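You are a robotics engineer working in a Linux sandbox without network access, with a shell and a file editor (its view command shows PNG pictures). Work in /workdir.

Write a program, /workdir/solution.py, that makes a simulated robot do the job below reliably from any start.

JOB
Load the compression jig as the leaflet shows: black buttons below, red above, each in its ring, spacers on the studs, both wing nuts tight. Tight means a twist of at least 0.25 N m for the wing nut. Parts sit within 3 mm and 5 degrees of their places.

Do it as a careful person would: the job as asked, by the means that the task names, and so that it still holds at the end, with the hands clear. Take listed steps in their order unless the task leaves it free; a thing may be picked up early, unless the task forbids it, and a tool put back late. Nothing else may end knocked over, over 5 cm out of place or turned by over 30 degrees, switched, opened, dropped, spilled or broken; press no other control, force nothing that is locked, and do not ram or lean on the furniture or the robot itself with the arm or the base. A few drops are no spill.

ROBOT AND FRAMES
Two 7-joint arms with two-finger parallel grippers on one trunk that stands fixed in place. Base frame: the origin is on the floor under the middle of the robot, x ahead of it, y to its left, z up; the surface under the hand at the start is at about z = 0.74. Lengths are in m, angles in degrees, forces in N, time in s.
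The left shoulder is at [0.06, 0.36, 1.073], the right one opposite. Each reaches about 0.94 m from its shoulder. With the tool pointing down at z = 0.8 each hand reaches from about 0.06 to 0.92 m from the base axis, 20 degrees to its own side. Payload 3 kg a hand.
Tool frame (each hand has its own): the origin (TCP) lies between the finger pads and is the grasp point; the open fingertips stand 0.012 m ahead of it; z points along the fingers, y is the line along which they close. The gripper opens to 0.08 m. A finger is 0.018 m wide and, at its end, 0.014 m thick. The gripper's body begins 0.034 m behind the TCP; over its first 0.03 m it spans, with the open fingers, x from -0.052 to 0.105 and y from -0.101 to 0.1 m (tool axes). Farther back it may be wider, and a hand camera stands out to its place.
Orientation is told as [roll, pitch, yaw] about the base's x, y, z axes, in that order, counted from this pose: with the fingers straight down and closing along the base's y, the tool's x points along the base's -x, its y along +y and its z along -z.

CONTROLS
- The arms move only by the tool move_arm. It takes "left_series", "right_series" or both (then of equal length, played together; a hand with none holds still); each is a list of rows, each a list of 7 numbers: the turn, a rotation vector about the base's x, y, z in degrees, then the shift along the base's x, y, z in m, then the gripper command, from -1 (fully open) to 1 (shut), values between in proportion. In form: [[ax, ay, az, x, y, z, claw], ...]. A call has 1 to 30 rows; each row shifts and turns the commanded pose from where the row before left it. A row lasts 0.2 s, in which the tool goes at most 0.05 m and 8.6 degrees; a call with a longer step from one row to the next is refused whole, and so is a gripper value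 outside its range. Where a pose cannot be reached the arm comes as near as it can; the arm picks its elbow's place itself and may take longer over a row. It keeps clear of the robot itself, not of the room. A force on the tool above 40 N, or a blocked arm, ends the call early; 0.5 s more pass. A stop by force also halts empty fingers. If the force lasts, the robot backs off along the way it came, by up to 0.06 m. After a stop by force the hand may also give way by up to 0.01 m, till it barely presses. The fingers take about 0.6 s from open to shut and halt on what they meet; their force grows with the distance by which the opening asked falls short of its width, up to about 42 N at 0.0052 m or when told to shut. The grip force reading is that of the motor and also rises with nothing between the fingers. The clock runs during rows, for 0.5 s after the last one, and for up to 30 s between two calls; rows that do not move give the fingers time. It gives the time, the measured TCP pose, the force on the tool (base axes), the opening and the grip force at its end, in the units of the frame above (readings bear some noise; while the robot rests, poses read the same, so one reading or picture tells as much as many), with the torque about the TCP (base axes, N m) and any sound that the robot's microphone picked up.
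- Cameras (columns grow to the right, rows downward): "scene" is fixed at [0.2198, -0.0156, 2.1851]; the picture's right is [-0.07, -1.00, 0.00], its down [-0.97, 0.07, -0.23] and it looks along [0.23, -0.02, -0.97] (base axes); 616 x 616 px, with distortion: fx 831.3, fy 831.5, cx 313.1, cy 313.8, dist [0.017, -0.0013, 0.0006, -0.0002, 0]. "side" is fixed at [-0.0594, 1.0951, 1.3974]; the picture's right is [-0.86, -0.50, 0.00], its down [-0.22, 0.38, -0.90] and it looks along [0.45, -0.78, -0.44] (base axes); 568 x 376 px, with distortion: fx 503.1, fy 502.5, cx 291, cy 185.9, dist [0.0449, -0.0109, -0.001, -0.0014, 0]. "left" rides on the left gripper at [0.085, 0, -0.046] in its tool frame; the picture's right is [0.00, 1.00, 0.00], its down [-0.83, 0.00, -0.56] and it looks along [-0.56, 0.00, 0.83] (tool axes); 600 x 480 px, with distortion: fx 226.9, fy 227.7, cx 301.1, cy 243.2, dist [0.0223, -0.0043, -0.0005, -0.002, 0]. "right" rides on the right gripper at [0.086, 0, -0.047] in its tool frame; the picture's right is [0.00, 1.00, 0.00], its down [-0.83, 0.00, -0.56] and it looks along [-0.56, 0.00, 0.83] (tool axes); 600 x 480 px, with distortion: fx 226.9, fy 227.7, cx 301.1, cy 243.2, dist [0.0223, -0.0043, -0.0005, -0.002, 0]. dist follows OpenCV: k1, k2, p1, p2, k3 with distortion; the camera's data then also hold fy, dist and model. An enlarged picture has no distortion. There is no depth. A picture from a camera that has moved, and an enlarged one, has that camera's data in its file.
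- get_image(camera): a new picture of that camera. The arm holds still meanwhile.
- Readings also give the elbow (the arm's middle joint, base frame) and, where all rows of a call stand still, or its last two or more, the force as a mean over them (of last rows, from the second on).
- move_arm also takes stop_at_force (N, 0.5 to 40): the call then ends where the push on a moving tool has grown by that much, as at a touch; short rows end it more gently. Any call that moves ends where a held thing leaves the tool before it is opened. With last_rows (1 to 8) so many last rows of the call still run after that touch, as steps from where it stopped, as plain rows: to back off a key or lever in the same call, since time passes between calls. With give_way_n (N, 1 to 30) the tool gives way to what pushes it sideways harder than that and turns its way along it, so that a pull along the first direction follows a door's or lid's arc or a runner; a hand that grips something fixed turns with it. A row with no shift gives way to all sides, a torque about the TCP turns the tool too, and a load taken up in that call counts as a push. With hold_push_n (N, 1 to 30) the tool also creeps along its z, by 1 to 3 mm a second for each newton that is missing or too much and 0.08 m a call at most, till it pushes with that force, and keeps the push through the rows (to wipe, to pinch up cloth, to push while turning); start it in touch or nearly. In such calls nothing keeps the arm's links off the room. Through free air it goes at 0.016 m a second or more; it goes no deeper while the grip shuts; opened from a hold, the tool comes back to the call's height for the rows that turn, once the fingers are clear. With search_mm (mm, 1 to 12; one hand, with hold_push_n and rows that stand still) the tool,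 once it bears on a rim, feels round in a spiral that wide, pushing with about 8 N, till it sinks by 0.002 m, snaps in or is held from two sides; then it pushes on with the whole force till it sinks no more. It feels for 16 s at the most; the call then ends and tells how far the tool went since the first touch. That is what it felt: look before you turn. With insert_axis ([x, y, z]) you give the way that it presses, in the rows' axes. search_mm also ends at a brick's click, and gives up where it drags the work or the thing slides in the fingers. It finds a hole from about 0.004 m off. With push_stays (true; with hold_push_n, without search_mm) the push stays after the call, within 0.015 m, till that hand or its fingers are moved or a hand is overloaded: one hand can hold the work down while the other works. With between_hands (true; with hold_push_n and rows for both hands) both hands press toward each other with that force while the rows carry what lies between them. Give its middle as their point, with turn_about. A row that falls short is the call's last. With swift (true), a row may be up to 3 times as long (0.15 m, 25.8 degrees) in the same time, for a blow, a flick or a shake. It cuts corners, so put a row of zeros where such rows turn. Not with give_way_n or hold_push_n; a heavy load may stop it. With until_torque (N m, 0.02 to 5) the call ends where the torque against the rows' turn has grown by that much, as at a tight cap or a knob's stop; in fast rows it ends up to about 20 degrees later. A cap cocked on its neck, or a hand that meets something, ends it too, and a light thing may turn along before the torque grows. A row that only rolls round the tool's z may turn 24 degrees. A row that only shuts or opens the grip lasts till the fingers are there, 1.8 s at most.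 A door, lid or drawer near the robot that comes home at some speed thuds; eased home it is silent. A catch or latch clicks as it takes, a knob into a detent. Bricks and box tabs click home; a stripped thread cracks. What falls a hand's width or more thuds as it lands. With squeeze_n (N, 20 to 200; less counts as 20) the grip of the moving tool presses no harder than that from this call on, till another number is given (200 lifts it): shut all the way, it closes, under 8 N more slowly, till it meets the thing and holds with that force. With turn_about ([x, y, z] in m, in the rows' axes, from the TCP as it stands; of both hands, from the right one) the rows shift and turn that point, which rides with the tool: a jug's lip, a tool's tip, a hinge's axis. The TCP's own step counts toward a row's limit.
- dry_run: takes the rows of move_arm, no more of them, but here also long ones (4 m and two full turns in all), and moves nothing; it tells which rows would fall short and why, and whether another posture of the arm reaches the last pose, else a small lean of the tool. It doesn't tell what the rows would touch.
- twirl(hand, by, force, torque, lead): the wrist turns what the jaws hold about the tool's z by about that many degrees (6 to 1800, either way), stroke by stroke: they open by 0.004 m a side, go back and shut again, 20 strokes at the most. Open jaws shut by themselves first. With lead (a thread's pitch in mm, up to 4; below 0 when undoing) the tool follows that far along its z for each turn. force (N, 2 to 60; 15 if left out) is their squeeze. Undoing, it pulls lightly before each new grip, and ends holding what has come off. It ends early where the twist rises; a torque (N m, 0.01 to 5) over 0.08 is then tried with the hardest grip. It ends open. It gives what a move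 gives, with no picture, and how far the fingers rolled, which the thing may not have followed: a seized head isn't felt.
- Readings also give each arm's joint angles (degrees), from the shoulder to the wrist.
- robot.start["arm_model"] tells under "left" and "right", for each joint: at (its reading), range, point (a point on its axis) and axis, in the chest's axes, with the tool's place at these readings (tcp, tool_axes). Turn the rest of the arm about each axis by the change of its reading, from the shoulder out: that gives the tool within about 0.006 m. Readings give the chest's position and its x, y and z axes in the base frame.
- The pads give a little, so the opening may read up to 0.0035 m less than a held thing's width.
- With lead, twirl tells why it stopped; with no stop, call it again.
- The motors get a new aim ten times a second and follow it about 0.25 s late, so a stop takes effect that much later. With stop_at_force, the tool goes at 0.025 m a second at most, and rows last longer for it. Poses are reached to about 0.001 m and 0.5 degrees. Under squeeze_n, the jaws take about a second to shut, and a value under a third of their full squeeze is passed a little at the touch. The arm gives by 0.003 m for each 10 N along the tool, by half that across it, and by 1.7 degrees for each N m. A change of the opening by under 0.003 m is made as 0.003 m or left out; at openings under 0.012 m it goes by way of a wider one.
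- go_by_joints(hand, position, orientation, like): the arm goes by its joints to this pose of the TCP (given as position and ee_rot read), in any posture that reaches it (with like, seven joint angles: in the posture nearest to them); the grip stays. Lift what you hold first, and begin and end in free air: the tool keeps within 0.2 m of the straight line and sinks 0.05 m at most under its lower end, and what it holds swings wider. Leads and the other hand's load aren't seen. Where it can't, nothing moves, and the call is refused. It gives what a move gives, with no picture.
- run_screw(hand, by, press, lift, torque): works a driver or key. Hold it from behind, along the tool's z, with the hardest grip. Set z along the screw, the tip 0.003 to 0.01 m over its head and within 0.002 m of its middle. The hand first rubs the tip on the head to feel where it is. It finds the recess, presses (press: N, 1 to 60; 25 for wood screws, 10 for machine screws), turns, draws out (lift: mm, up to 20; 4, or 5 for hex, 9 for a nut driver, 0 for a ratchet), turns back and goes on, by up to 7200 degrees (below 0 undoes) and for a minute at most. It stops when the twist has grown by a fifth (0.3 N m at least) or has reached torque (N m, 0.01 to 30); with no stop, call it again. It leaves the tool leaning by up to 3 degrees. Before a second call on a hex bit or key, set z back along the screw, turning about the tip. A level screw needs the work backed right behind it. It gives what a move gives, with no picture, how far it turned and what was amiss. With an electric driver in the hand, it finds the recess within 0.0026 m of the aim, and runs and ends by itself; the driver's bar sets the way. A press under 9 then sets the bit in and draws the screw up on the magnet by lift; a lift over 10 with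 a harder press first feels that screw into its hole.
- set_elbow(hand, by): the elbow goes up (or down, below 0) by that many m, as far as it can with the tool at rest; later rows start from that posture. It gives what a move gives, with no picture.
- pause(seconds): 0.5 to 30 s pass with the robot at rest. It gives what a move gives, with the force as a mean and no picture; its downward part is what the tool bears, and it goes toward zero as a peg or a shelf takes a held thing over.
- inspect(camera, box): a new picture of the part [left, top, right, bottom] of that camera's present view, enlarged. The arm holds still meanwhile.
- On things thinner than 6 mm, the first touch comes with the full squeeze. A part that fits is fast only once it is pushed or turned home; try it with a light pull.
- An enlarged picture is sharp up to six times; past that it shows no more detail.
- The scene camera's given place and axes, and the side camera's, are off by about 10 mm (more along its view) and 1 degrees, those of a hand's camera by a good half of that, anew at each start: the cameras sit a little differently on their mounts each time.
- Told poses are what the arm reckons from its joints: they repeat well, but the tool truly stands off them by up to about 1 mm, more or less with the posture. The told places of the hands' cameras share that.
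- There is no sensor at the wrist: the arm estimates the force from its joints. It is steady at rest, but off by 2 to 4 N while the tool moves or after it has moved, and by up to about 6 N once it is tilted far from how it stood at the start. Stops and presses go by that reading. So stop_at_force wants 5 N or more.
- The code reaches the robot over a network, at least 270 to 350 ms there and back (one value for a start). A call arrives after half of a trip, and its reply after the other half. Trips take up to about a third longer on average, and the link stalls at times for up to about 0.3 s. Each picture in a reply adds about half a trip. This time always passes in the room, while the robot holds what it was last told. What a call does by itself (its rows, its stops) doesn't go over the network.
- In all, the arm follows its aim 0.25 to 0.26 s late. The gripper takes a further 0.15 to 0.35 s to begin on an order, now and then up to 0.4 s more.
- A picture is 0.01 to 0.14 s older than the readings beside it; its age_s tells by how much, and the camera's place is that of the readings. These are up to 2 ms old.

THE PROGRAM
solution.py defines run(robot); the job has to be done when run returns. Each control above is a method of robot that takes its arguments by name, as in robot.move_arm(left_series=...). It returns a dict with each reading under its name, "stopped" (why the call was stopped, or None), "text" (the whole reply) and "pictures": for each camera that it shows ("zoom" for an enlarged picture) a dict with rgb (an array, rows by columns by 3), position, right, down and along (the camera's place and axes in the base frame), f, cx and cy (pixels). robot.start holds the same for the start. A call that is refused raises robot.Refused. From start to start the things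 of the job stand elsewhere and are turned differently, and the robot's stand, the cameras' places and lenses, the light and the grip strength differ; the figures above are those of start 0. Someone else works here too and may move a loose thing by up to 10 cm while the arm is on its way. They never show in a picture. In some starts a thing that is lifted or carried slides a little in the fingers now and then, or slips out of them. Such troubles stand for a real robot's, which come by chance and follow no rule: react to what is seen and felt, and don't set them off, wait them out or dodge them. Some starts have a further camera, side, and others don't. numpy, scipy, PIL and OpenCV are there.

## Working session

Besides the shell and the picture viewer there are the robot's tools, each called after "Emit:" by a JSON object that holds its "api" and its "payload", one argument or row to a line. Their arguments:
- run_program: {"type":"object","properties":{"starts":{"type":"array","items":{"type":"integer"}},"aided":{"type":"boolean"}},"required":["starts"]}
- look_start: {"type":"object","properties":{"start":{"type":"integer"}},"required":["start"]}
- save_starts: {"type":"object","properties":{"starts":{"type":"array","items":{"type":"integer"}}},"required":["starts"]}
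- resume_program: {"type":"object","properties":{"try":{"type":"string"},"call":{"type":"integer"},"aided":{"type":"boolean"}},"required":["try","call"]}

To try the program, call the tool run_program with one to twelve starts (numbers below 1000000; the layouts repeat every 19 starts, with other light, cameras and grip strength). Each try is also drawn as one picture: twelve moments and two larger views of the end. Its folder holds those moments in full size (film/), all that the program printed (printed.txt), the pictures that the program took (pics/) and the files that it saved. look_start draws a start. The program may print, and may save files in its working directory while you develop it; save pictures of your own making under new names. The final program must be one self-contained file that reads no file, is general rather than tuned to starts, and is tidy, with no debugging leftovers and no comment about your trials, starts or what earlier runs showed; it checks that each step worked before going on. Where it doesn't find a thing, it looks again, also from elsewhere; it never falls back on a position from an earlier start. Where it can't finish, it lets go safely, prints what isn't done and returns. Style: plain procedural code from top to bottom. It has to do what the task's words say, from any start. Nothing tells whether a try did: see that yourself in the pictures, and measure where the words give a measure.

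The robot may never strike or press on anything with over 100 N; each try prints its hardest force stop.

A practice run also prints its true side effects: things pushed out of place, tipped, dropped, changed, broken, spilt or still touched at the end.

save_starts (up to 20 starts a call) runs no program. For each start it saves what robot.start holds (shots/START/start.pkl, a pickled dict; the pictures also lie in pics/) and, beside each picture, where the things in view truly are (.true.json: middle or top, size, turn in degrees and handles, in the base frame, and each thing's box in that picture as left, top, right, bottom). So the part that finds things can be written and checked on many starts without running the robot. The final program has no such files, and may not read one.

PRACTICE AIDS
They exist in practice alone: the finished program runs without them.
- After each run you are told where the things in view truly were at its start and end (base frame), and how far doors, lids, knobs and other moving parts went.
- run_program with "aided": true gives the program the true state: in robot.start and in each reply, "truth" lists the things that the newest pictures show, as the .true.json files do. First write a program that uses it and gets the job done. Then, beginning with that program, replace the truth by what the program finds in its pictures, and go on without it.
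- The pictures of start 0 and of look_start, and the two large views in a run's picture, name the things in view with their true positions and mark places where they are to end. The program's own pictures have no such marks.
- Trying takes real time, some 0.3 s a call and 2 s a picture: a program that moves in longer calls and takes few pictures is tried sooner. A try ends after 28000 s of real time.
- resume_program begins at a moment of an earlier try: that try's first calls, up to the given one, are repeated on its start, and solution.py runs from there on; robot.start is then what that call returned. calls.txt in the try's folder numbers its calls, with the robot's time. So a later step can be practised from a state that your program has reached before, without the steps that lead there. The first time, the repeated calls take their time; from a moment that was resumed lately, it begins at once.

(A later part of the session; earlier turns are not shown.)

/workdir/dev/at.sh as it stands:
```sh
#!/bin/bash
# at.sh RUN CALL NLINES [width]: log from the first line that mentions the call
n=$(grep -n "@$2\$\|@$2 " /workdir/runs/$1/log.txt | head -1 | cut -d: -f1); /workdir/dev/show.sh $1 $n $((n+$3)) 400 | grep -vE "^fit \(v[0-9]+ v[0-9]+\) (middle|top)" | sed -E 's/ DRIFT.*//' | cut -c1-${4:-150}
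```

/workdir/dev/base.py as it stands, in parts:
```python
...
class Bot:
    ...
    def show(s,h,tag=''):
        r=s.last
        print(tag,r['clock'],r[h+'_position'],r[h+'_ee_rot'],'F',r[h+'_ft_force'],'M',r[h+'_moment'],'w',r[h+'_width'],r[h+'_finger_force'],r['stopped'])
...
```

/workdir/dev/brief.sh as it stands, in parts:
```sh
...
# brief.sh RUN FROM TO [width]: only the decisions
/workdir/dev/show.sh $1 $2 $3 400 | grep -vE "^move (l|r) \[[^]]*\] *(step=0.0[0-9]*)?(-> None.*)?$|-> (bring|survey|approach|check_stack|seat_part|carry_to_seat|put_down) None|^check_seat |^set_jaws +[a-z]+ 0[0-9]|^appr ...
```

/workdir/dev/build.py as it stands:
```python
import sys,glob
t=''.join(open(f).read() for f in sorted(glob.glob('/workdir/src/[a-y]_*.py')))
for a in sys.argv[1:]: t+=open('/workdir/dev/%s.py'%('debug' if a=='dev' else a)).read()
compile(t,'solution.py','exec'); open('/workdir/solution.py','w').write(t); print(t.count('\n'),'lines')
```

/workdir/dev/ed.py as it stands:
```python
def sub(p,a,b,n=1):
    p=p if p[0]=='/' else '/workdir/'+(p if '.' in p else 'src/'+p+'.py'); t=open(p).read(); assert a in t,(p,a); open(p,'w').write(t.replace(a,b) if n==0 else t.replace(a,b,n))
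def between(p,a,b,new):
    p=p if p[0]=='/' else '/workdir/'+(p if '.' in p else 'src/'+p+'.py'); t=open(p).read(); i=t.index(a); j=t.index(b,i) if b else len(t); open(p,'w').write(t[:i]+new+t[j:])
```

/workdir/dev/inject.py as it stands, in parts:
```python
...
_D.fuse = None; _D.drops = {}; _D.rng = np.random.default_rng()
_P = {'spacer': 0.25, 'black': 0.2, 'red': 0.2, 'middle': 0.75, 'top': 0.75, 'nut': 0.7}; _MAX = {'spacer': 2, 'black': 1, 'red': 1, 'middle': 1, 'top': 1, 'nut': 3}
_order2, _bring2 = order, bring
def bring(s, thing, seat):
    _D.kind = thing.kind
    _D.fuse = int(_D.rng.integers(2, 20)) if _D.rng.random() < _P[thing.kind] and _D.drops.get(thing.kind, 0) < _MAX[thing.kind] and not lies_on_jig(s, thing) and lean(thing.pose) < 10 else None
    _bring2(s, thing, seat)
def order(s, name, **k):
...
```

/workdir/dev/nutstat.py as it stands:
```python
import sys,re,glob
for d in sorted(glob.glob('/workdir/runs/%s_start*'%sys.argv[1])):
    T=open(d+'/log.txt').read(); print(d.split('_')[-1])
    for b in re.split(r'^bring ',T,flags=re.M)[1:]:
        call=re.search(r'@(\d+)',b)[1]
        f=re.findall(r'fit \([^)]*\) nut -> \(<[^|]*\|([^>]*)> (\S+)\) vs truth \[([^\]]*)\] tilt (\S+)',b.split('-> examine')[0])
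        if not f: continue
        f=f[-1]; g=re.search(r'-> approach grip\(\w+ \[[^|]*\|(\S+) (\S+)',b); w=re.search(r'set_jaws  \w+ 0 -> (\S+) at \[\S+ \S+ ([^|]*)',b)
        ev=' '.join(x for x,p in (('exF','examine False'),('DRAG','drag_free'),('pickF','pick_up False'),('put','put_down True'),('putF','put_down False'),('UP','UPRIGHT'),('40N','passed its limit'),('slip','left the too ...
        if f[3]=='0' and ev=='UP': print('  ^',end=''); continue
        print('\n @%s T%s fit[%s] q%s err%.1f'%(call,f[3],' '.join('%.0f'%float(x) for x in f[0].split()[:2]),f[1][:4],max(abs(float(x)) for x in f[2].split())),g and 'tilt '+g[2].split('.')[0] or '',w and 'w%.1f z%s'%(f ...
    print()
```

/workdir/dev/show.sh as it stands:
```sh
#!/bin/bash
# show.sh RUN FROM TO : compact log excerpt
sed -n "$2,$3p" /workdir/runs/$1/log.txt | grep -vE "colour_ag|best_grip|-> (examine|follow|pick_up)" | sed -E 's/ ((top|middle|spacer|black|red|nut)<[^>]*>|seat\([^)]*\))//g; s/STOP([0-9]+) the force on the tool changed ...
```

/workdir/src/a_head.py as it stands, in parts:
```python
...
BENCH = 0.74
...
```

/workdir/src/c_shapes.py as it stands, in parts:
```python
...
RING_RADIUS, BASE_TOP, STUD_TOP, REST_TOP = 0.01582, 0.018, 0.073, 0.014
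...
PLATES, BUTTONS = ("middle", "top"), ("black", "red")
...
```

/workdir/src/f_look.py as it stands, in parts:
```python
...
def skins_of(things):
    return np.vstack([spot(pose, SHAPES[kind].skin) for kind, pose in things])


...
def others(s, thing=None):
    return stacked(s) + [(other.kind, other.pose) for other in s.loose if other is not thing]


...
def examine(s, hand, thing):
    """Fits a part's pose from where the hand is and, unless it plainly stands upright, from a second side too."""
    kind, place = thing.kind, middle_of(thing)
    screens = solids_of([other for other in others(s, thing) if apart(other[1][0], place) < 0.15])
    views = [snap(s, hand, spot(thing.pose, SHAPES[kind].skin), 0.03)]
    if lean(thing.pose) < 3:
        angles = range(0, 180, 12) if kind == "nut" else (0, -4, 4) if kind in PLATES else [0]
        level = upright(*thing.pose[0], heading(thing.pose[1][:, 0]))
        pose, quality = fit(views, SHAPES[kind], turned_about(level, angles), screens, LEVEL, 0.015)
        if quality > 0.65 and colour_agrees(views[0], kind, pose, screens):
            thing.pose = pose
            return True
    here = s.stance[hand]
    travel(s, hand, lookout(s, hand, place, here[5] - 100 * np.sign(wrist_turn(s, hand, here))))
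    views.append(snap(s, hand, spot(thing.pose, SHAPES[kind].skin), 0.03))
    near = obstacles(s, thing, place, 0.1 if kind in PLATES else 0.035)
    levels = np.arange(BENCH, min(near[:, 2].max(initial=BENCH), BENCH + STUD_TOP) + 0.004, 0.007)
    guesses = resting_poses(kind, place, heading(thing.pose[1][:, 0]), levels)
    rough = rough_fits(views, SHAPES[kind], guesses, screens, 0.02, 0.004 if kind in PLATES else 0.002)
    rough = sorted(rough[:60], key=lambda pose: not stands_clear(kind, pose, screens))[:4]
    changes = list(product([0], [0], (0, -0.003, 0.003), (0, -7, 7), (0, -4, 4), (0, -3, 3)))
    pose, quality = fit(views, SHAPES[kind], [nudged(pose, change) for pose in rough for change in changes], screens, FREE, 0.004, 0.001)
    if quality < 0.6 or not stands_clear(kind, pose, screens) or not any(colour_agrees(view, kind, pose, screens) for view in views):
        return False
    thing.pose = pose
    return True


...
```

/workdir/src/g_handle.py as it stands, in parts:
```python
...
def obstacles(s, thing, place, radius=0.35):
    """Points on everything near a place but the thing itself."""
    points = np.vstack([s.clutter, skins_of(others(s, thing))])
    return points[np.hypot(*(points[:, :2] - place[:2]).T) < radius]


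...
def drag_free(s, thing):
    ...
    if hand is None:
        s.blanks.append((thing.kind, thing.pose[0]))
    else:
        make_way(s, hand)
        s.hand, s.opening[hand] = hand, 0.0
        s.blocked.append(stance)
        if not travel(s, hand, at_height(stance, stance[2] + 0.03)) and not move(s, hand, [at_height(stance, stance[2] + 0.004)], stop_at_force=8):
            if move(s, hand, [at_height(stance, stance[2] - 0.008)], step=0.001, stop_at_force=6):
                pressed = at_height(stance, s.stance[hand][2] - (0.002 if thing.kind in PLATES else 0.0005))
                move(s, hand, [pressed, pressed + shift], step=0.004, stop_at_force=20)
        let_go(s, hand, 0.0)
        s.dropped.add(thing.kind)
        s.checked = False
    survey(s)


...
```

```bash
cd /workdir; python3 dev/nutstat.py 034 | sed -E 's/ fit\[[^]]*\]//; s/ z7[0-9.]+//; s/tilt /t/' | cut -c1-90
```

```text
start0
  ^  ^
 @75 T90 q0.87 err1.1 t0 w38.6 put  ^
 @110 T125 q0.84 err1.2 t-27 w40.0 put  ^  ^
 @167 T180 q0.89 err1.5   
 @172 T180 q0.93 err1.9 t-27 w17.2 put  ^
 @208 T180 q0.93 err1.0   
 @212 T180 q0.89 err1.1 t-27 w17.0 put
 @224 T90 q0.89 err1.0 t0 w38.9 put  ^
 @258 T90 q0.93 err0.5 t0 w38.6 putF slip
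 @286 T0 q0.48 err329.8   exF
 @304 T0 q0.34 err186.3   exF
 @322 T0 q0.47 err212.7   exF
 @341 T0 q0.43 err196.7   exF
 @359 T0 q0.65 err203.2  w0.0 z804.6 DRAG
 @382 T0 q0.31 err402.6   exF
 @401 T0 q0.34 err205.3   exF
 @420 T0 q0.28 err189.7   exF
 @439 T0 q0.37 err389.6   exF
 @459 T0 q0.37 err209.3   exF
 @477 T0 q0.66 err224.0  w0.0 z842.7 DRAG
 @501 T0 q0.36 err198.2   exF
start13
  ^  ^  ^  ^  ^
 @145 T180 q0.88 err0.6   
 @150 T180 q0.93 err0.9 t-27 w0.0 pickF
 @160 T0 q0.07 err66.6   exF  ^
 @200 T180 q0.90 err0.5 t-27 w17.2 put
 @211 T0 q0.56 err3.1   exF  ^
 @252 T125 q0.87 err0.3   
 @257 T125 q0.90 err1.0 t10 w40.6 put
 @271 T125 q0.88 err0.5 t-20 w40.6 put
 @284 T90 q0.92 err0.9 t0 w39.4 put  ^  ^
 @341 T90 q0.83 err0.8   
 @346 T90 q0.93 err0.8 t0 w39.3 putF slip  ^  ^  ^  ^
 @461 T180 q0.91 err1.0   
 @465 T180 q0.83 err0.2 t-27 w16.3 put  ^  ^
start5
  ^
 @53 T90 q0.92 err0.8 t0 w39.4 put  ^
 @88 T90 q0.91 err0.6 t0 w39.4 put  ^
 @123 T180 q0.95 err0.8   
 @128 T180 q0.87 err1.3 t-27 w17.3 put
 @140 T0 q0.83 err0.9     ^
 @166 T90 q0.93 err0.3 t0 w39.5 put  ^  ^  ^
 @246 T180 q0.92 err0.8   
 @251 T180 q0.85 err0.7 t-27 w17.2 put
 @263 T0 q0.52 err6.8   exF  ^
 @303 T180 q0.88 err0.9   
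 @307 T180 q0.94 err1.2 t-27 w17.2 put  ^
 @344 T180 q0.90 err0.7 t-27 w17.2 put
 @355 T0 q0.58 err3.4   exF  ^  ^
 @417 T90 q0.90 err1.2 t0 w39.4 put  ^  ^
 @474 T0 q0.81 err1.8 t0 w0.0 pickF
 @481 T0 q0.10 err87.3   exF  ^
start8
  ^  ^
 @74 T125 q0.9 err1.1   
 @79 T125 q0.85 err1.0 t-27 w40.6 put  ^  ^
 @137 T180 q0.83 err1.2 t-27 w17.1 put  ^
 @172 T125 q0.89 err1.1   
 @176 T125 q0.84 err1.5 t-27 w40.6 put
 @190 T0 q0.87 err1.1     ^
 @215 T180 q0.85 err1.6 t-27 w16.4 put  ^  ^  ^
 @295 T90 q0.87 err1.1  w0.0 DRAG
 @319 T90 q0.90 err1.2   
 @323 T90 q0.93 err1.3 t0 w39.2 put  ^
 @358 T90 q0.88 err1.3 t0 w39.2 put  ^  ^  ^
 @439 T125 q0.89 err1.6   
 @444 T125 q0.85 err0.9 t-20 w40.6 put
 @458 T125 q0.90 err0.9   
 @464 T125 q0.79 err1.4 t-20 w40.6 put
 @478 T90 q0.83 err1.6   
 @484 T90 q0.88 err1.1 t0 w39.2 put
 @498 T0 q0.81 err1.4     ^
```

```bash
cd /workdir; python3 - <<'E'
import re,glob,collections
R=collections.defaultdict(list)
for f in glob.glob('runs/03[01]_*/log.txt')+glob.glob('runs/02[6-9]_*/log.txt'):
    T=open(f).read()
    for b in re.findall(r'examine  \w+ .*?-> examine \w+',T,flags=re.S):
        m=re.search(r'fit \(v\d+ v\d+\) (\w+) -> \(<[^>]*> (\S+)\) vs truth \[([^\]]*)\] tilt (\S+)',b)
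        if m and max(abs(float(x)) for x in m[3].split())<2.5: R[m[1]].append((float(m[2]),m[4]))
for k,a in R.items(): print(k,len(a),' '.join('%.2f/%s'%x for x in sorted(a)[:9]))
E
dev/at.sh 034_start0 262 16 190 | grep -E "move|jaws|ODD"; dev/at.sh 034_start13 350 16 190 | grep -E "move|jaws|ODD";  dev/at.sh 034_start8 295 22 190 | tail -14;  dev/at.sh 034_start8 319 7 190 | tail -2
```

```text
top 9 0.74/24 0.74/24 0.75/24 0.77/24 0.79/24 0.79/24 0.80/24 0.82/24 0.93/7
spacer 2 0.67/90 0.83/90
nut 26 0.51/90 0.54/90 0.60/90 0.60/90 0.61/90 0.61/90 0.61/90 0.61/90 0.62/90
black 1 0.74/22
move l [589.3 24.5 875.0|0 0 -197.4] 
move l [554.7 -24.5 875.0|0 0 237.2] 
move l [589.3 24.5 875.0|0 0 -37.4] 
move l [554.7 -24.5 875.0|0 0 37.2] 
move l [450.0 600.0 1050.0|0 0 -13.4] 
move r [554.7 24.5 875.0|0 0 -37.1] 
move r [589.3 -24.5 875.0|0 0 37.4] 
move r [554.7 24.5 875.0|0 0 122.9] 
move r [589.3 -24.5 875.0|0 0 197.4] 
move r [488.0 -202.0 855.0|0 0 -360.0] 
move r [481.9 -204.2 779.0|0 0 130.4] 
move r [481.9 -204.2 754.0|0 0 130.4] stop_at_force=10-> None off -0.3 -0.1 0.2|0.2 at [482.2 -204.1 753.8|-0.1 -0.1 130.2] w29.9 F[0.1, 0.5, 0.9] M0.
set_jaws  right 0 -> 017 at [482.1 -204.2 753.6|-0.1 -0.1 130.2] w17.0 F[0.1, 0.6, 1.0] M0.08
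move r [580.0 -180.0 814.4|0 29.3 124.1] -> None off 0 0.4 -0.6|0.4
set_jaws  right 03 -> 03 at [580.0 -180.2 814.9|0.4 29.4 124.3] w30.0 F[-0.1, 1.4, 2.0] M09
move r [580.0 -180.1 854.6|0.2 29.4 124.2] step=0.03-> None off -0.1 -0.4 0.4|0.2
move r [469.6 -287.5 1080.0|0 14.0 0] 
move r [679.6 -367.5 1080.0|0 14.0 0] 
move r [659.6 -87.5 1080.0|0 14.0 0] 
move r [450.0 -600.0 1050.0|0 0 13.4] 
move l [469.6 287.5 1080.0|0 14.0 0] 
move l [679.6 367.5 1080.0|0 14.0 0] 
move l [659.6 87.5 1080.0|0 14.0 0] 
move l [450.0 600.0 1050.0|0 0 -13.4] 
move r [590.0 -176.0 855.0|0 0 -20.0] 
move r [587.1 -175.2 779.0|0 0 118.7] 
move r [587.1 -175.2 754.0|0 0 118.7] stop_at_force=10-> None off -0.4 0.1 -0.3|0.2 at [587.5 -175.3 754.3|-0.2 -0.1 118.7] w30.3 F[-0.1, -1.3, 0.3] M
set_jaws  right 0 -> 017 at [587.5 -175.3 754.2|-0.2 -0.1 118.7] w17.0 F[0.0, -1.2, 0.3] M0.0
move r [520.0 -220.0 794.3|0 38.1 121.9] -> None off -0.1 0.1 -0.1|0.1
set_jaws  right 03 -> 03 at [520.0 -220.0 794.5|-0.1 38.1 121.9] w30.0 F[-0.7, 0.8, 0.5] M0.2
move r [520.0 -220.0 834.4|0 38.1 121.9] step=0.03-> None off 0 0.2 -0.7|0.1
move r [449.9 -292.6 1080.0|0 14.0 0] 
move r [659.9 -372.6 1080.0|0 14.0 0] 
move r [639.9 -92.6 1080.0|0 14.0 0] 
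move r [450.0 -600.0 1050.0|0 0 13.4] 
move l [449.9 292.6 1080.0|0 14.0 0] 
move l [659.9 372.6 1080.0|0 14.0 0] 
move l [639.9 92.6 1080.0|0 14.0 0] 
move l [450.0 600.0 1050.0|0 0 -13.4] 
move r [612.0 -272.0 855.0|0 0 0] 
move r [612.0 -272.0 855.0|0 0 100.0] 
move r [614.5 -268.9 778.8|0 0 178.3] 
move r [614.5 -268.9 753.8|0 0 178.3] stop_at_force=10-> None off 0.1 0.5 0.2|0.1 at [614.4 -269.4 753.6|0 -0.1 178.2] w53.0 F[-0.3, 1.2, 0.7] M0.13
move r [614.5 -268.9 748.8|0 0 178.3] step=0.0006 stop_at_force=7-> STOP off -0.3 -0.3 -4.0|0.1 at [614.8 -268.6 752.8|-0.1 -0.1 178.2] w53.0 F[0.1, 1
move r [614.6 -268.8 753.4|0 0 178.3] 
set_jaws  right 0 -> 0386 at [614.8 -268.5 752.8|0 -0.1 178.2] w38.6 F[0.8, 1.5, 0.4] M0.11
move r [580.0 -180.0 773.7|0 52.0 184.1] -> None off -0.1 -0.9 0.1|0.6
move r [580.0 -180.0 761.7|0 52.0 184.1] stop_at_force=8-> None off 0.4 0.3 0.5|0.2 at [579.6 -180.3 761.2|-0.2 51.9 -176.1] w38.5 F[-0.5, 1.3, -0.5] 
set_jaws  right 061 -> 0605 at [579.6 -180.2 761.3|-0.2 51.9 -176.1] w60.5 F[-0.6, 1.3, -0.2] M0.26
move r [579.9 -180.1 801.5|-0.1 52.0 -175.9] step=0.03-> None off 0.2 0.2 -0.5|0.2
move r [581.7 -179.9 855.0|0 0 -280.7] 
move r [572.5 -181.0 779.0|0 0 79.4] 
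move r [572.5 -181.0 754.0|0 0 79.4] stop_at_force=10-> None off 0.3 0.2 0.2|0.1 at [572.2 -181.2 753.8|-0.1 0.1 79.4] w29.6 F[1.5, -0.2, 1.1] M0.06
set_jaws  right 0 -> 017 at [572.2 -181.3 753.8|-0.1 0.1 79.3] w17.0 F[1.5, -0.1, 1.0] M0.06
move r [580.0 -180.0 803.6|0 38.5 84.1] -> None off -0.6 0.3 -0.3|0.4
set_jaws  right 03 -> 03 at [580.6 -180.2 804.0|0.3 38.6 84.4] w30.0 F[0.4, -0.8, 1.1] M0.18
move r [580.2 -180.1 843.7|0.1 38.4 84.2] step=0.03-> None off 0.1 0 -0.2|0.2
move r [497.8 -266.3 1080.0|0 14.0 0] 
move r [707.8 -346.3 1080.0|0 14.0 0] 
move r [687.8 -66.3 1080.0|0 14.0 0] 
move r [450.0 -600.0 1050.0|0 0 13.4] 
move l [497.8 266.3 1080.0|0 14.0 0] 
move l [707.8 346.3 1080.0|0 14.0 0] 
move l [687.8 66.3 1080.0|0 14.0 0] 
move l [450.0 600.0 1050.0|0 0 -13.4] 
move r [572.0 -238.0 855.0|0 0 0] 
move r [572.0 -238.0 855.0|0 0 100.0] 
move r [565.4 -235.7 781.4|0 -27.0 -12.5] 
move r [565.4 -235.7 756.4|0 -27.0 -12.5] stop_at_force=10-> None off 0 0.5 0.4|0.1 at [565.4 -236.2 756.0|0 -27.1 -12.5] w53.0 F[-1.9, -0.5, 0.7] M0.
move r [565.4 -235.7 751.4|0 -27.0 -12.5] step=0.0006 stop_at_force=7-> STOP off 0.3 0.3 -4.1|0.1 at [565.1 -236.0 755.5|0.1 -27.1 -12.5] w52.9 F[-2.7
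move r [565.4 -235.8 756.1|0 -27.0 -12.5] 
set_jaws  right 0 -> 04 at [565.2 -235.9 755.5|0.1 -27.1 -12.5] w40.0 F[-2.0, 0.6, 0.3] M0.19
move r [480.0 -240.0 773.7|0 52.0 -19.0] 
move r [480.0 -240.0 761.7|0 52.0 -19.0] stop_at_force=8-> None off -0.3 0 -0.2|0.2 at [480.3 -240.0 761.9|-0.1 52.2 -19.1] w40.0 F[0.1, -2.3, 2.0] M-
set_jaws  right 061 -> 061 at [480.3 -240.0 762.0|-0.1 52.2 -19.1] w61.0 F[0.2, -2.3, 2.1] M-0.28
move r [480.1 -240.0 801.8|0 52.1 -19.0] step=0.03
move r [472.3 -237.3 855.0|0 0 70.4] 
move r [482.2 -241.3 779.0|0 0 70.5] 
move r [482.2 -241.3 754.0|0 0 70.5] stop_at_force=10-> None off 0.1 -0.5 0|0.1 at [482.1 -240.8 754.0|0.1 0 70.6] w29.6 F[0.2, -0.9, 0.6] M0.03
set_jaws  right 0 -> 017 at [482.1 -240.9 753.8|0.1 0 70.6] w17.0 F[0.3, -0.9, 0.4] M0.03
move r [480.0 -240.0 790.7|0 40.9 61.0] 
set_jaws  right 03 -> 03 at [480.0 -240.4 790.4|0.2 41.0 61.0] w30.0 F[1.0, -1.4, 1.7] M02
move r [480.0 -240.1 830.6|0.1 40.9 60.9] step=0.03
move r [503.9 -277.5 1080.0|0 14.0 0] 
move r [713.9 -357.5 1080.0|0 14.0 0] 
move r [693.9 -77.5 1080.0|0 14.0 0] 
move r [450.0 -600.0 1050.0|0 0 13.4] 
move l [503.9 277.5 1080.0|0 14.0 0] 
move l [713.9 357.5 1080.0|0 14.0 0] 
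move l [693.9 77.5 1080.0|0 14.0 0] 
move l [450.0 600.0 1050.0|0 0 -13.4] 
move r [472.0 -258.0 855.0|0 0 0] 
move r [465.7 -259.0 779.0|0 0 49.5] 
move r [465.7 -259.0 754.0|0 0 49.5] stop_at_force=10-> None off 0.3 -0.2 0.2|0.3 at [465.4 -258.8 753.8|-0.3 0 49.4] w29.8 F[0.8, -0.3, 2.2] M0.15
set_jaws  right 0 -> 017 at [465.8 -259.0 753.9|0.2 0 49.6] w17.0 F[-0.3, 0.6, 1.1] M0.06
move r [400.0 -200.0 798.8|0 28.5 70.2] 
set_jaws  right 03 -> 03 at [399.9 -200.3 799.2|-0.1 28.4 70.0] w30.0 F[-1.2, 0.9, 2.6] M0.22
move r [399.9 -200.1 839.0|0 28.4 70.1] step=0.03
move r [470.1 -224.8 1080.0|0 14.0 0] 
move r [680.1 -304.8 1080.0|0 14.0 0] 
move r [660.1 -24.8 1080.0|0 14.0 0] 
move r [450.0 -600.0 1050.0|0 0 13.4] 
move l [470.1 224.8 1080.0|0 14.0 0] 
move l [680.1 304.8 1080.0|0 14.0 0] 
move l [660.1 24.8 1080.0|0 14.0 0] 
move l [450.0 600.0 1050.0|0 0 -13.4] 
move r [386.0 -246.0 855.0|0 0 0] 
move r [386.0 -246.0 855.0|0 0 100.0] 
move r [450.0 -600.0 1050.0|0 0 13.4] 
move l [381.6 -250.5 855.0|0 0 -110.8] 
move l [381.5 -250.2 855.0|0 0 -10.8] 
move l [380.5 -249.1 782.0|1.3 -27.0 -111.9] 
move l [380.5 -249.1 757.0|1.3 -27.0 -111.9] stop_at_force=10-> None off 0.3 0.1 0.4|0.1 at [380.2 -249.2 756.6|1.4 -27.0 -112.0] w29.9 F[-1.3, -0.9, 
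set_jaws  left 0 -> 0172 at [380.2 -249.2 756.7|1.4 -27.0 -111.9] w17.2 F[-1.2, -0.9, 0.3] M-0.11
move l [380.0 -160.0 774.6|0 52.0 -103.4] 
move l [380.0 -160.0 762.6|0 52.0 -103.4] stop_at_force=8-> None off -0.2 -0.2 -1.3|0.3 at [380.2 -159.8 763.9|0.1 51.9 -103.1] w17.2 F[-0.2, 2.9, 5.0
set_jaws  left 038 -> 0382 at [380.3 -159.6 763.1|0.1 51.9 -103.2] w38.2 F[-0.2, 2.9, 1.9] M-0.13
move l [380.1 -159.9 803.7|0 52.0 -103.3] step=0.03
move l [381.6 -153.4 855.0|0 0 -103.4] 
move l [381.6 -153.4 855.0|0 0 -3.4] 
move l [574.9 269.2 875.0|0 0 -175.0] 
move l [561.1 210.8 875.0|0 0 -101.6] 
move l [574.9 269.2 875.0|0 0 -15.0] 
move l [561.1 210.8 875.0|0 0 58.4] 
move l [450.0 600.0 1050.0|0 0 -13.4] 
move r [378.1 110.1 875.0|0 0 -19.1] 
move r [425.9 73.9 875.0|0 0 54.9] 
move r [378.1 110.1 875.0|0 0 140.9] 
move r [425.9 73.9 875.0|0 0 214.9] 
move r [540.0 -252.0 855.0|0 0 -360.0] 
move r [534.1 -253.2 779.0|0 0 -4.3] 
move r [534.1 -253.2 754.0|0 0 -4.3] stop_at_force=10-> None off 0.7 0 0|0.2 at [533.4 -253.2 754.0|0.2 0 -4.2] w30.3 F[-0.5, -3.2, -1.0] M0.06
set_jaws  right 0 -> 0172 at [533.4 -253.3 754.0|-0.1 0.1 -4.2] w17.2 F[0.4, -3.5, -0.4] M0.08
move r [440.0 -220.0 792.6|0 42.8 5.2] 
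set_jaws  right 03 -> 0301 at [440.5 -220.1 792.4|-0.1 42.8 5.3] w30.1 F[-0.4, 1.7, 2.0] M04
move r [440.1 -220.0 832.5|0 42.8 5.2] step=0.03
move r [470.8 -232.3 1080.0|0 14.0 0] 
move r [680.8 -312.3 1080.0|0 14.0 0] 
move r [660.8 -32.3 1080.0|0 14.0 0] 
move r [450.0 -600.0 1050.0|0 0 13.4] 
move l [470.8 232.3 1080.0|0 14.0 0] 
move l [680.8 312.3 1080.0|0 14.0 0] 
move l [660.8 32.3 1080.0|0 14.0 0] 
move l [450.0 600.0 1050.0|0 0 -13.4] 
move r [440.0 -220.0 855.0|0 0 0] 
move r [440.0 -220.0 855.0|0 0 100.0] 
move r [433.1 -221.0 778.5|-0.2 0 4.8] 
move r [433.1 -221.0 753.5|-0.2 0 4.8] stop_at_force=10-> None off 0 0.3 0.1|0.1 at [433.1 -221.3 753.4|-0.3 0.1 4.8] w30.3 F[1.1, -0.6, 0.8] M-0.1
set_jaws  right 0 -> 0172 at [433.0 -221.3 753.3|-0.3 0.1 4.8] w17.2 F[1.3, -0.6, 0.8] M-0.1
move r [400.0 -140.0 819.3|0 44.9 17.9] 
set_jaws  right 03 -> 0303 at [399.9 -140.2 819.4|-0.3 45.0 17.6] w30.3 F[-0.2, 0, 2.1] M0.01
move r [400.0 -140.1 859.3|-0.1 45.0 17.8] step=0.03
move r [491.4 -292.5 1080.0|0 14.0 0] 
move r [701.4 -372.5 1080.0|0 14.0 0] 
move r [681.4 -92.5 1080.0|0 14.0 0] 
move r [450.0 -600.0 1050.0|0 0 13.4] 
move l [491.4 292.5 1080.0|0 14.0 0] 
move l [701.4 372.5 1080.0|0 14.0 0] 
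move l [681.4 92.5 1080.0|0 14.0 0] 
move l [450.0 600.0 1050.0|0 0 -13.4] 
move r [350.0 -164.0 855.0|0 0 0] 
move r [346.6 -158.2 779.0|0 0 20.5] -> None off 0.3 0.2 -1.1|0
move r [346.6 -158.2 754.0|0 0 20.5] stop_at_force=10-> None off 0.1 -0.6 0.7|0.1 at [346.5 -157.6 753.3|0 0 20.4] w30.3 F[1.3, -1.4, 1.6] M-0.12
set_jaws  right 0 -> 0172 at [346.5 -157.8 753.2|0 0 20.4] w17.2 F[1.2, -1.1, 1.3] M-0.16
move r [320.0 -80.0 806.9|0 21.3 32.1] 
set_jaws  right 03 -> 0303 at [320.0 -80.5 806.6|0 21.3 32.2] w30.3 F[1.0, 0.3, 1.6] M0.01
move r [320.0 -80.2 846.8|0 21.3 32.1] step=0.03
move r [440.5 -254.7 1080.0|0 14.0 0] 
move r [650.5 -334.7 1080.0|0 14.0 0] 
move r [630.5 -54.7 1080.0|0 14.0 0] 
move r [450.0 -600.0 1050.0|0 0 13.4] 
move l [440.5 254.7 1080.0|0 14.0 0] 
move l [650.5 334.7 1080.0|0 14.0 0] 
move l [630.5 54.7 1080.0|0 14.0 0] 
move l [450.0 600.0 1050.0|0 0 -13.4] 
move r [324.0 -84.0 855.0|0 0 180.0] 
move r [317.1 -82.5 779.0|0 0 28.2] 
move r [317.1 -82.5 754.0|0 0 28.2] stop_at_force=10-> None off -0.2 0.3 -0.1|0.2 at [317.3 -82.8 754.1|0.2 0.1 28.3] w29.8 F[-0.2, -0.3, 0.9] M0.0
set_jaws  right 0 -> 0172 at [317.3 -82.8 754.0|0.2 0.1 28.3] w17.2 F[-0.4, -0.4, 1.0] M01
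move r [300.0 0 806.4|0 27.5 41.3] 
set_jaws  right 03 -> 0301 at [299.9 -0.1 806.6|0 27.3 41.3] w30.1 F[2.0, 1.1, 0.7] M-0.24
move r [300.0 -0.1 846.5|0 27.4 41.3] step=0.03
move r [464.4 -275.4 1080.0|0 14.0 0] 
move r [674.4 -355.4 1080.0|0 14.0 0] 
move r [654.4 -75.4 1080.0|0 14.0 0] 
move r [450.0 -600.0 1050.0|0 0 13.4] 
move l [464.4 275.4 1080.0|0 14.0 0] 
move l [674.4 355.4 1080.0|0 14.0 0] 
move l [654.4 75.4 1080.0|0 14.0 0] 
move l [450.0 600.0 1050.0|0 0 -13.4] 
move r [278.0 -18.0 855.0|0 0 180.0] 
move r [271.4 -26.8 779.0|0 0 71.5] 
move r [271.4 -26.8 754.0|0 0 71.5] stop_at_force=10-> None off 0.1 -0.1 0.1|0.2 at [271.3 -26.7 753.9|-0.2 0.1 71.5] w29.8 F[-0.2, -0.3, -0.7] M-0.1
set_jaws  right 0 -> 0172 at [271.3 -26.7 753.8|-0.2 0.1 71.5] w17.2 F[-0.2, -0.3, -0.9] M-0.11
move r [360.0 -20.0 792.9|0 22.6 53.6] 
set_jaws  right 03 -> 0301 at [360.2 -19.7 792.6|0.1 22.3 53.4] w30.1 F[1.5, -0.3, 2.3] M-0.13
move r [360.1 -19.9 832.8|0.1 22.5 53.6] step=0.03
move r [492.1 -251.3 1080.0|0 14.0 0] 
move r [702.1 -331.3 1080.0|0 14.0 0] 
move r [682.1 -51.3 1080.0|0 14.0 0] 
move r [450.0 -600.0 1050.0|0 0 13.4] 
move l [492.1 251.3 1080.0|0 14.0 0] 
move l [702.1 331.3 1080.0|0 14.0 0] 
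move l [682.1 51.3 1080.0|0 14.0 0] 
move l [450.0 600.0 1050.0|0 0 -13.4] 
move r [336.0 -60.0 855.0|0 0 180.0] 
move r [336.0 -60.0 855.0|0 0 -279.9] 
move r [450.0 -600.0 1050.0|0 0 13.4] 
move l [330.2 -61.0 855.0|0 0 -126.7] 
move l [330.4 -61.1 855.0|0 0 -26.7] 
move l [330.5 -60.0 781.7|1.0 -27.0 -126.3] 
move l [330.5 -60.0 756.7|1.0 -27.0 -126.3] stop_at_force=10-> None off 0 -0.3 0.5|0.1 at [330.5 -59.7 756.2|0.9 -26.9 -126.3] w29.8 F[-0.8, -2.0, 2.6
set_jaws  left 0 -> 0 at [330.5 -59.7 756.2|0.9 -26.9 -126.3] w0.0 F[-0.8, -2.0, 2.6] M0.16
set_jaws  left 032 -> 032 at [330.5 -59.7 756.2|0.9 -26.9 -126.3] w32.0 F[-0.8, -2.0, 2.6] M0.16
move l [330.5 -59.9 796.5|1.0 -27.0 -126.3] step=0.03
move l [330.4 -60.0 855.0|0 0 -126.3] 
move l [330.5 -60.1 855.0|0 0 -26.4] 
move l [450.0 600.0 1050.0|0 0 -13.4] 
move r [482.1 -240.1 1080.0|0 14.0 0] 
move r [692.1 -320.1 1080.0|0 14.0 0] 
move r [672.1 -40.1 1080.0|0 14.0 0] 
move r [450.0 -600.0 1050.0|0 0 13.4] 
move l [482.1 240.1 1080.0|0 14.0 0] 
move l [692.1 320.1 1080.0|0 14.0 0] 
move l [672.1 40.1 1080.0|0 14.0 0] 
move l [286.0 12.0 855.0|0 0 -160.0] 
move l [275.7 9.8 779.0|0 0 -158.5] 
move l [275.7 9.8 754.0|0 0 -158.5] stop_at_force=10-> None off -0.1 0.4 0.2|0.1 at [275.8 9.4 753.8|0 0 -158.6] w29.8 F[-0.6, -1.5, 1.9] M0.21
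set_jaws  left 0 -> 0172 at [275.8 9.5 753.7|0 0 -158.6] w17.2 F[-0.7, -1.5, 1.9] M0.19
move l [360.0 -20.0 801.1|0 25.5 -156.7] -> None off 0.2 0.1 0.1|0.1
set_jaws  left 03 -> 0301 at [359.8 -20.1 801.1|-0.1 25.5 -156.7] w30.1 F[1.2, -0.7, 1.6] M0.36
move l [360.0 -20.0 841.1|0 25.5 -156.7] step=0.03-> None off 0.1 0 0.3|0.1
move l [450.0 600.0 1050.0|0 0 -13.4] 
move r [452.7 -263.3 1080.0|0 14.0 0] 
move r [662.7 -343.3 1080.0|0 14.0 0] 
move r [642.7 -63.3 1080.0|0 14.0 0] 
move r [450.0 -600.0 1050.0|0 0 13.4] 
move l [452.7 263.3 1080.0|0 14.0 0] 
move l [570.0 140.0 855.0|0 0 -60.0] 
fit (v94 v95) nut -> (<563.3 149.4 748.5|90.4 -18.6 47.4> 0.879) vs truth [ 1.1  0.3 -0.6] tilt 90 yaw 47.0
drag_free   @299
way_out  -> [0386, 0104, 0]
move l [570.8 142.5 799.4|0 0 300.0] 
move l [570.8 142.5 773.4|0 0 300.0] stop_at_force=8-> None off 0.2 0.2 0.1|0.2 at [570.6 142.3 773.3|-0.2 0 -60.1] w0.0 F[2.4, 0.6, -1.7] M0.17
move l [570.8 142.5 761.4|0 0 300.0] step=0.001 stop_at_force=6-> STOP off -0.4 -0.2 -8.0|0.2 at [571.2 142.7 769.4|-0.2 0 -60.1] w0.0 F[2.1, 1.0, -1.5] M0.08
move l [532.2 132.2 768.9|0 0 300.0] step=0.004 stop_at_force=20-> None off -0.4 -0.1 -0.2|0.1 at [532.6 132.3 769.1|-0.1 0 -60.1] w0.0 F[1.5, -0.2, -0.6] M0.1
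set_jaws  left 0 -> 0 at [532.6 132.4 769.1|-0.2 0 -60.1] w0.0 F[1.4, -0.2, -0.6] M0.1
move l [532.3 132.2 809.0|-0.1 0 -60.1] step=0.03-> None off 0 -0.4 0.1|0
survey   @305
move l [450.0 600.0 1050.0|0 0 -13.4] 
move r [466.8 -286.0 1080.0|0 14.0 0] 
move r [676.8 -366.0 1080.0|0 14.0 0] 
move l [560.0 136.0 855.0|0 0 -99.9] 
fit (v102 v103) nut -> (<552.6 143.4 748.8|90.7 -18.7 45.9> 0.904) vs truth [ 1.2  0.2 -0.4] tilt 90 yaw 46.0
```

```bash
cd /workdir; cat > dev/at.sh <<'E'
#!/bin/bash
# at.sh RUN CALL NLINES [width]: log from the first line at or after that call
n=$(awk -v c=$2 'match($0,/@[0-9]+/){if(substr($0,RSTART+1,RLENGTH-1)+0>=c){print NR;exit}}' /workdir/runs/$1/log.txt); [ -z "$n" ] && exit
/workdir/dev/show.sh $1 $n $((n+$3)) 400 | grep -vE "^fit \(v[0-9]+ v[0-9]+\) (middle|top) .* 0\.?[0-5]?[0-9]*\) vs|^move . \[[0-9. -]+ 10[58]0.0\|" | sed -E 's/ DRIFT.*//' | cut -c1-${4:-150} | head -$3
E
cat > dev/p1.py <<'E'
import sys; sys.path.insert(0,'/workdir/dev')
from ed import *
sub('f_look','''    near = obstacles(s, thing, place, 0.1 if kind in PLATES else 0.035)
    levels = np.arange(BENCH, min(near[:, 2].max(initial=BENCH), BENCH + STUD_TOP) + 0.004, 0.007)
''','''    near = skins_of(others(s, thing))
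    near = near[np.hypot(*(near - place)[:, :2].T) < (0.1 if kind in PLATES else 0.035)]
    levels = np.arange(BENCH, min(near[:, 2].max(initial=BENCH + REST_TOP), BENCH + STUD_TOP) + 0.004, 0.007)
''')
sub('g_handle','(0.002 if thing.kind in PLATES else 0.0005)','(0.003 if thing.kind in PLATES else 0.0013)')
sub('dev/inject.py',"""_P = {'spacer': 0.25, 'black': 0.2, 'red': 0.2, 'middle': 0.75, 'top': 0.75, 'nut': 0.7}; _MAX = {'spacer': 2, 'black': 1, 'red': 1, 'middle': 1, 'top': 1, 'nut': 3}""",
"""_P = {'spacer': 0, 'black': 0, 'red': 0, 'middle': 1, 'top': 1, 'nut': 0}; _MAX = {'spacer': 2, 'black': 1, 'red': 1, 'middle': 2, 'top': 2, 'nut': 3}""")
sub('dev/inject.py',"""    _D.kind = thing.kind
""","""    _D.kind = thing.kind
    if _D.calls > 900: raise RuntimeError('call cap')
""")
E
python3 dev/p1.py; python3 dev/build.py dev inject; grep -h -B1 -A1 "ODDSTOP.*left the tool" runs/02[5-9]_*/log.txt runs/030_*/log.txt | grep -E "^ *move" | grep STOP | sed -E 's/.*move (.) \[([^]]*)\].*STOP([0-9]+).* at \[([^|]*).*/row \3 at \4/' | tr '\n' ';'
```

```text
1677 lines
row 4 at 636.8 -320.0 855.0;row 16 at 434.0 85.1 855.4;row 1 at 622.3 -69.3 789.7;row 5 at 738.2 178.9 854.8;
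```

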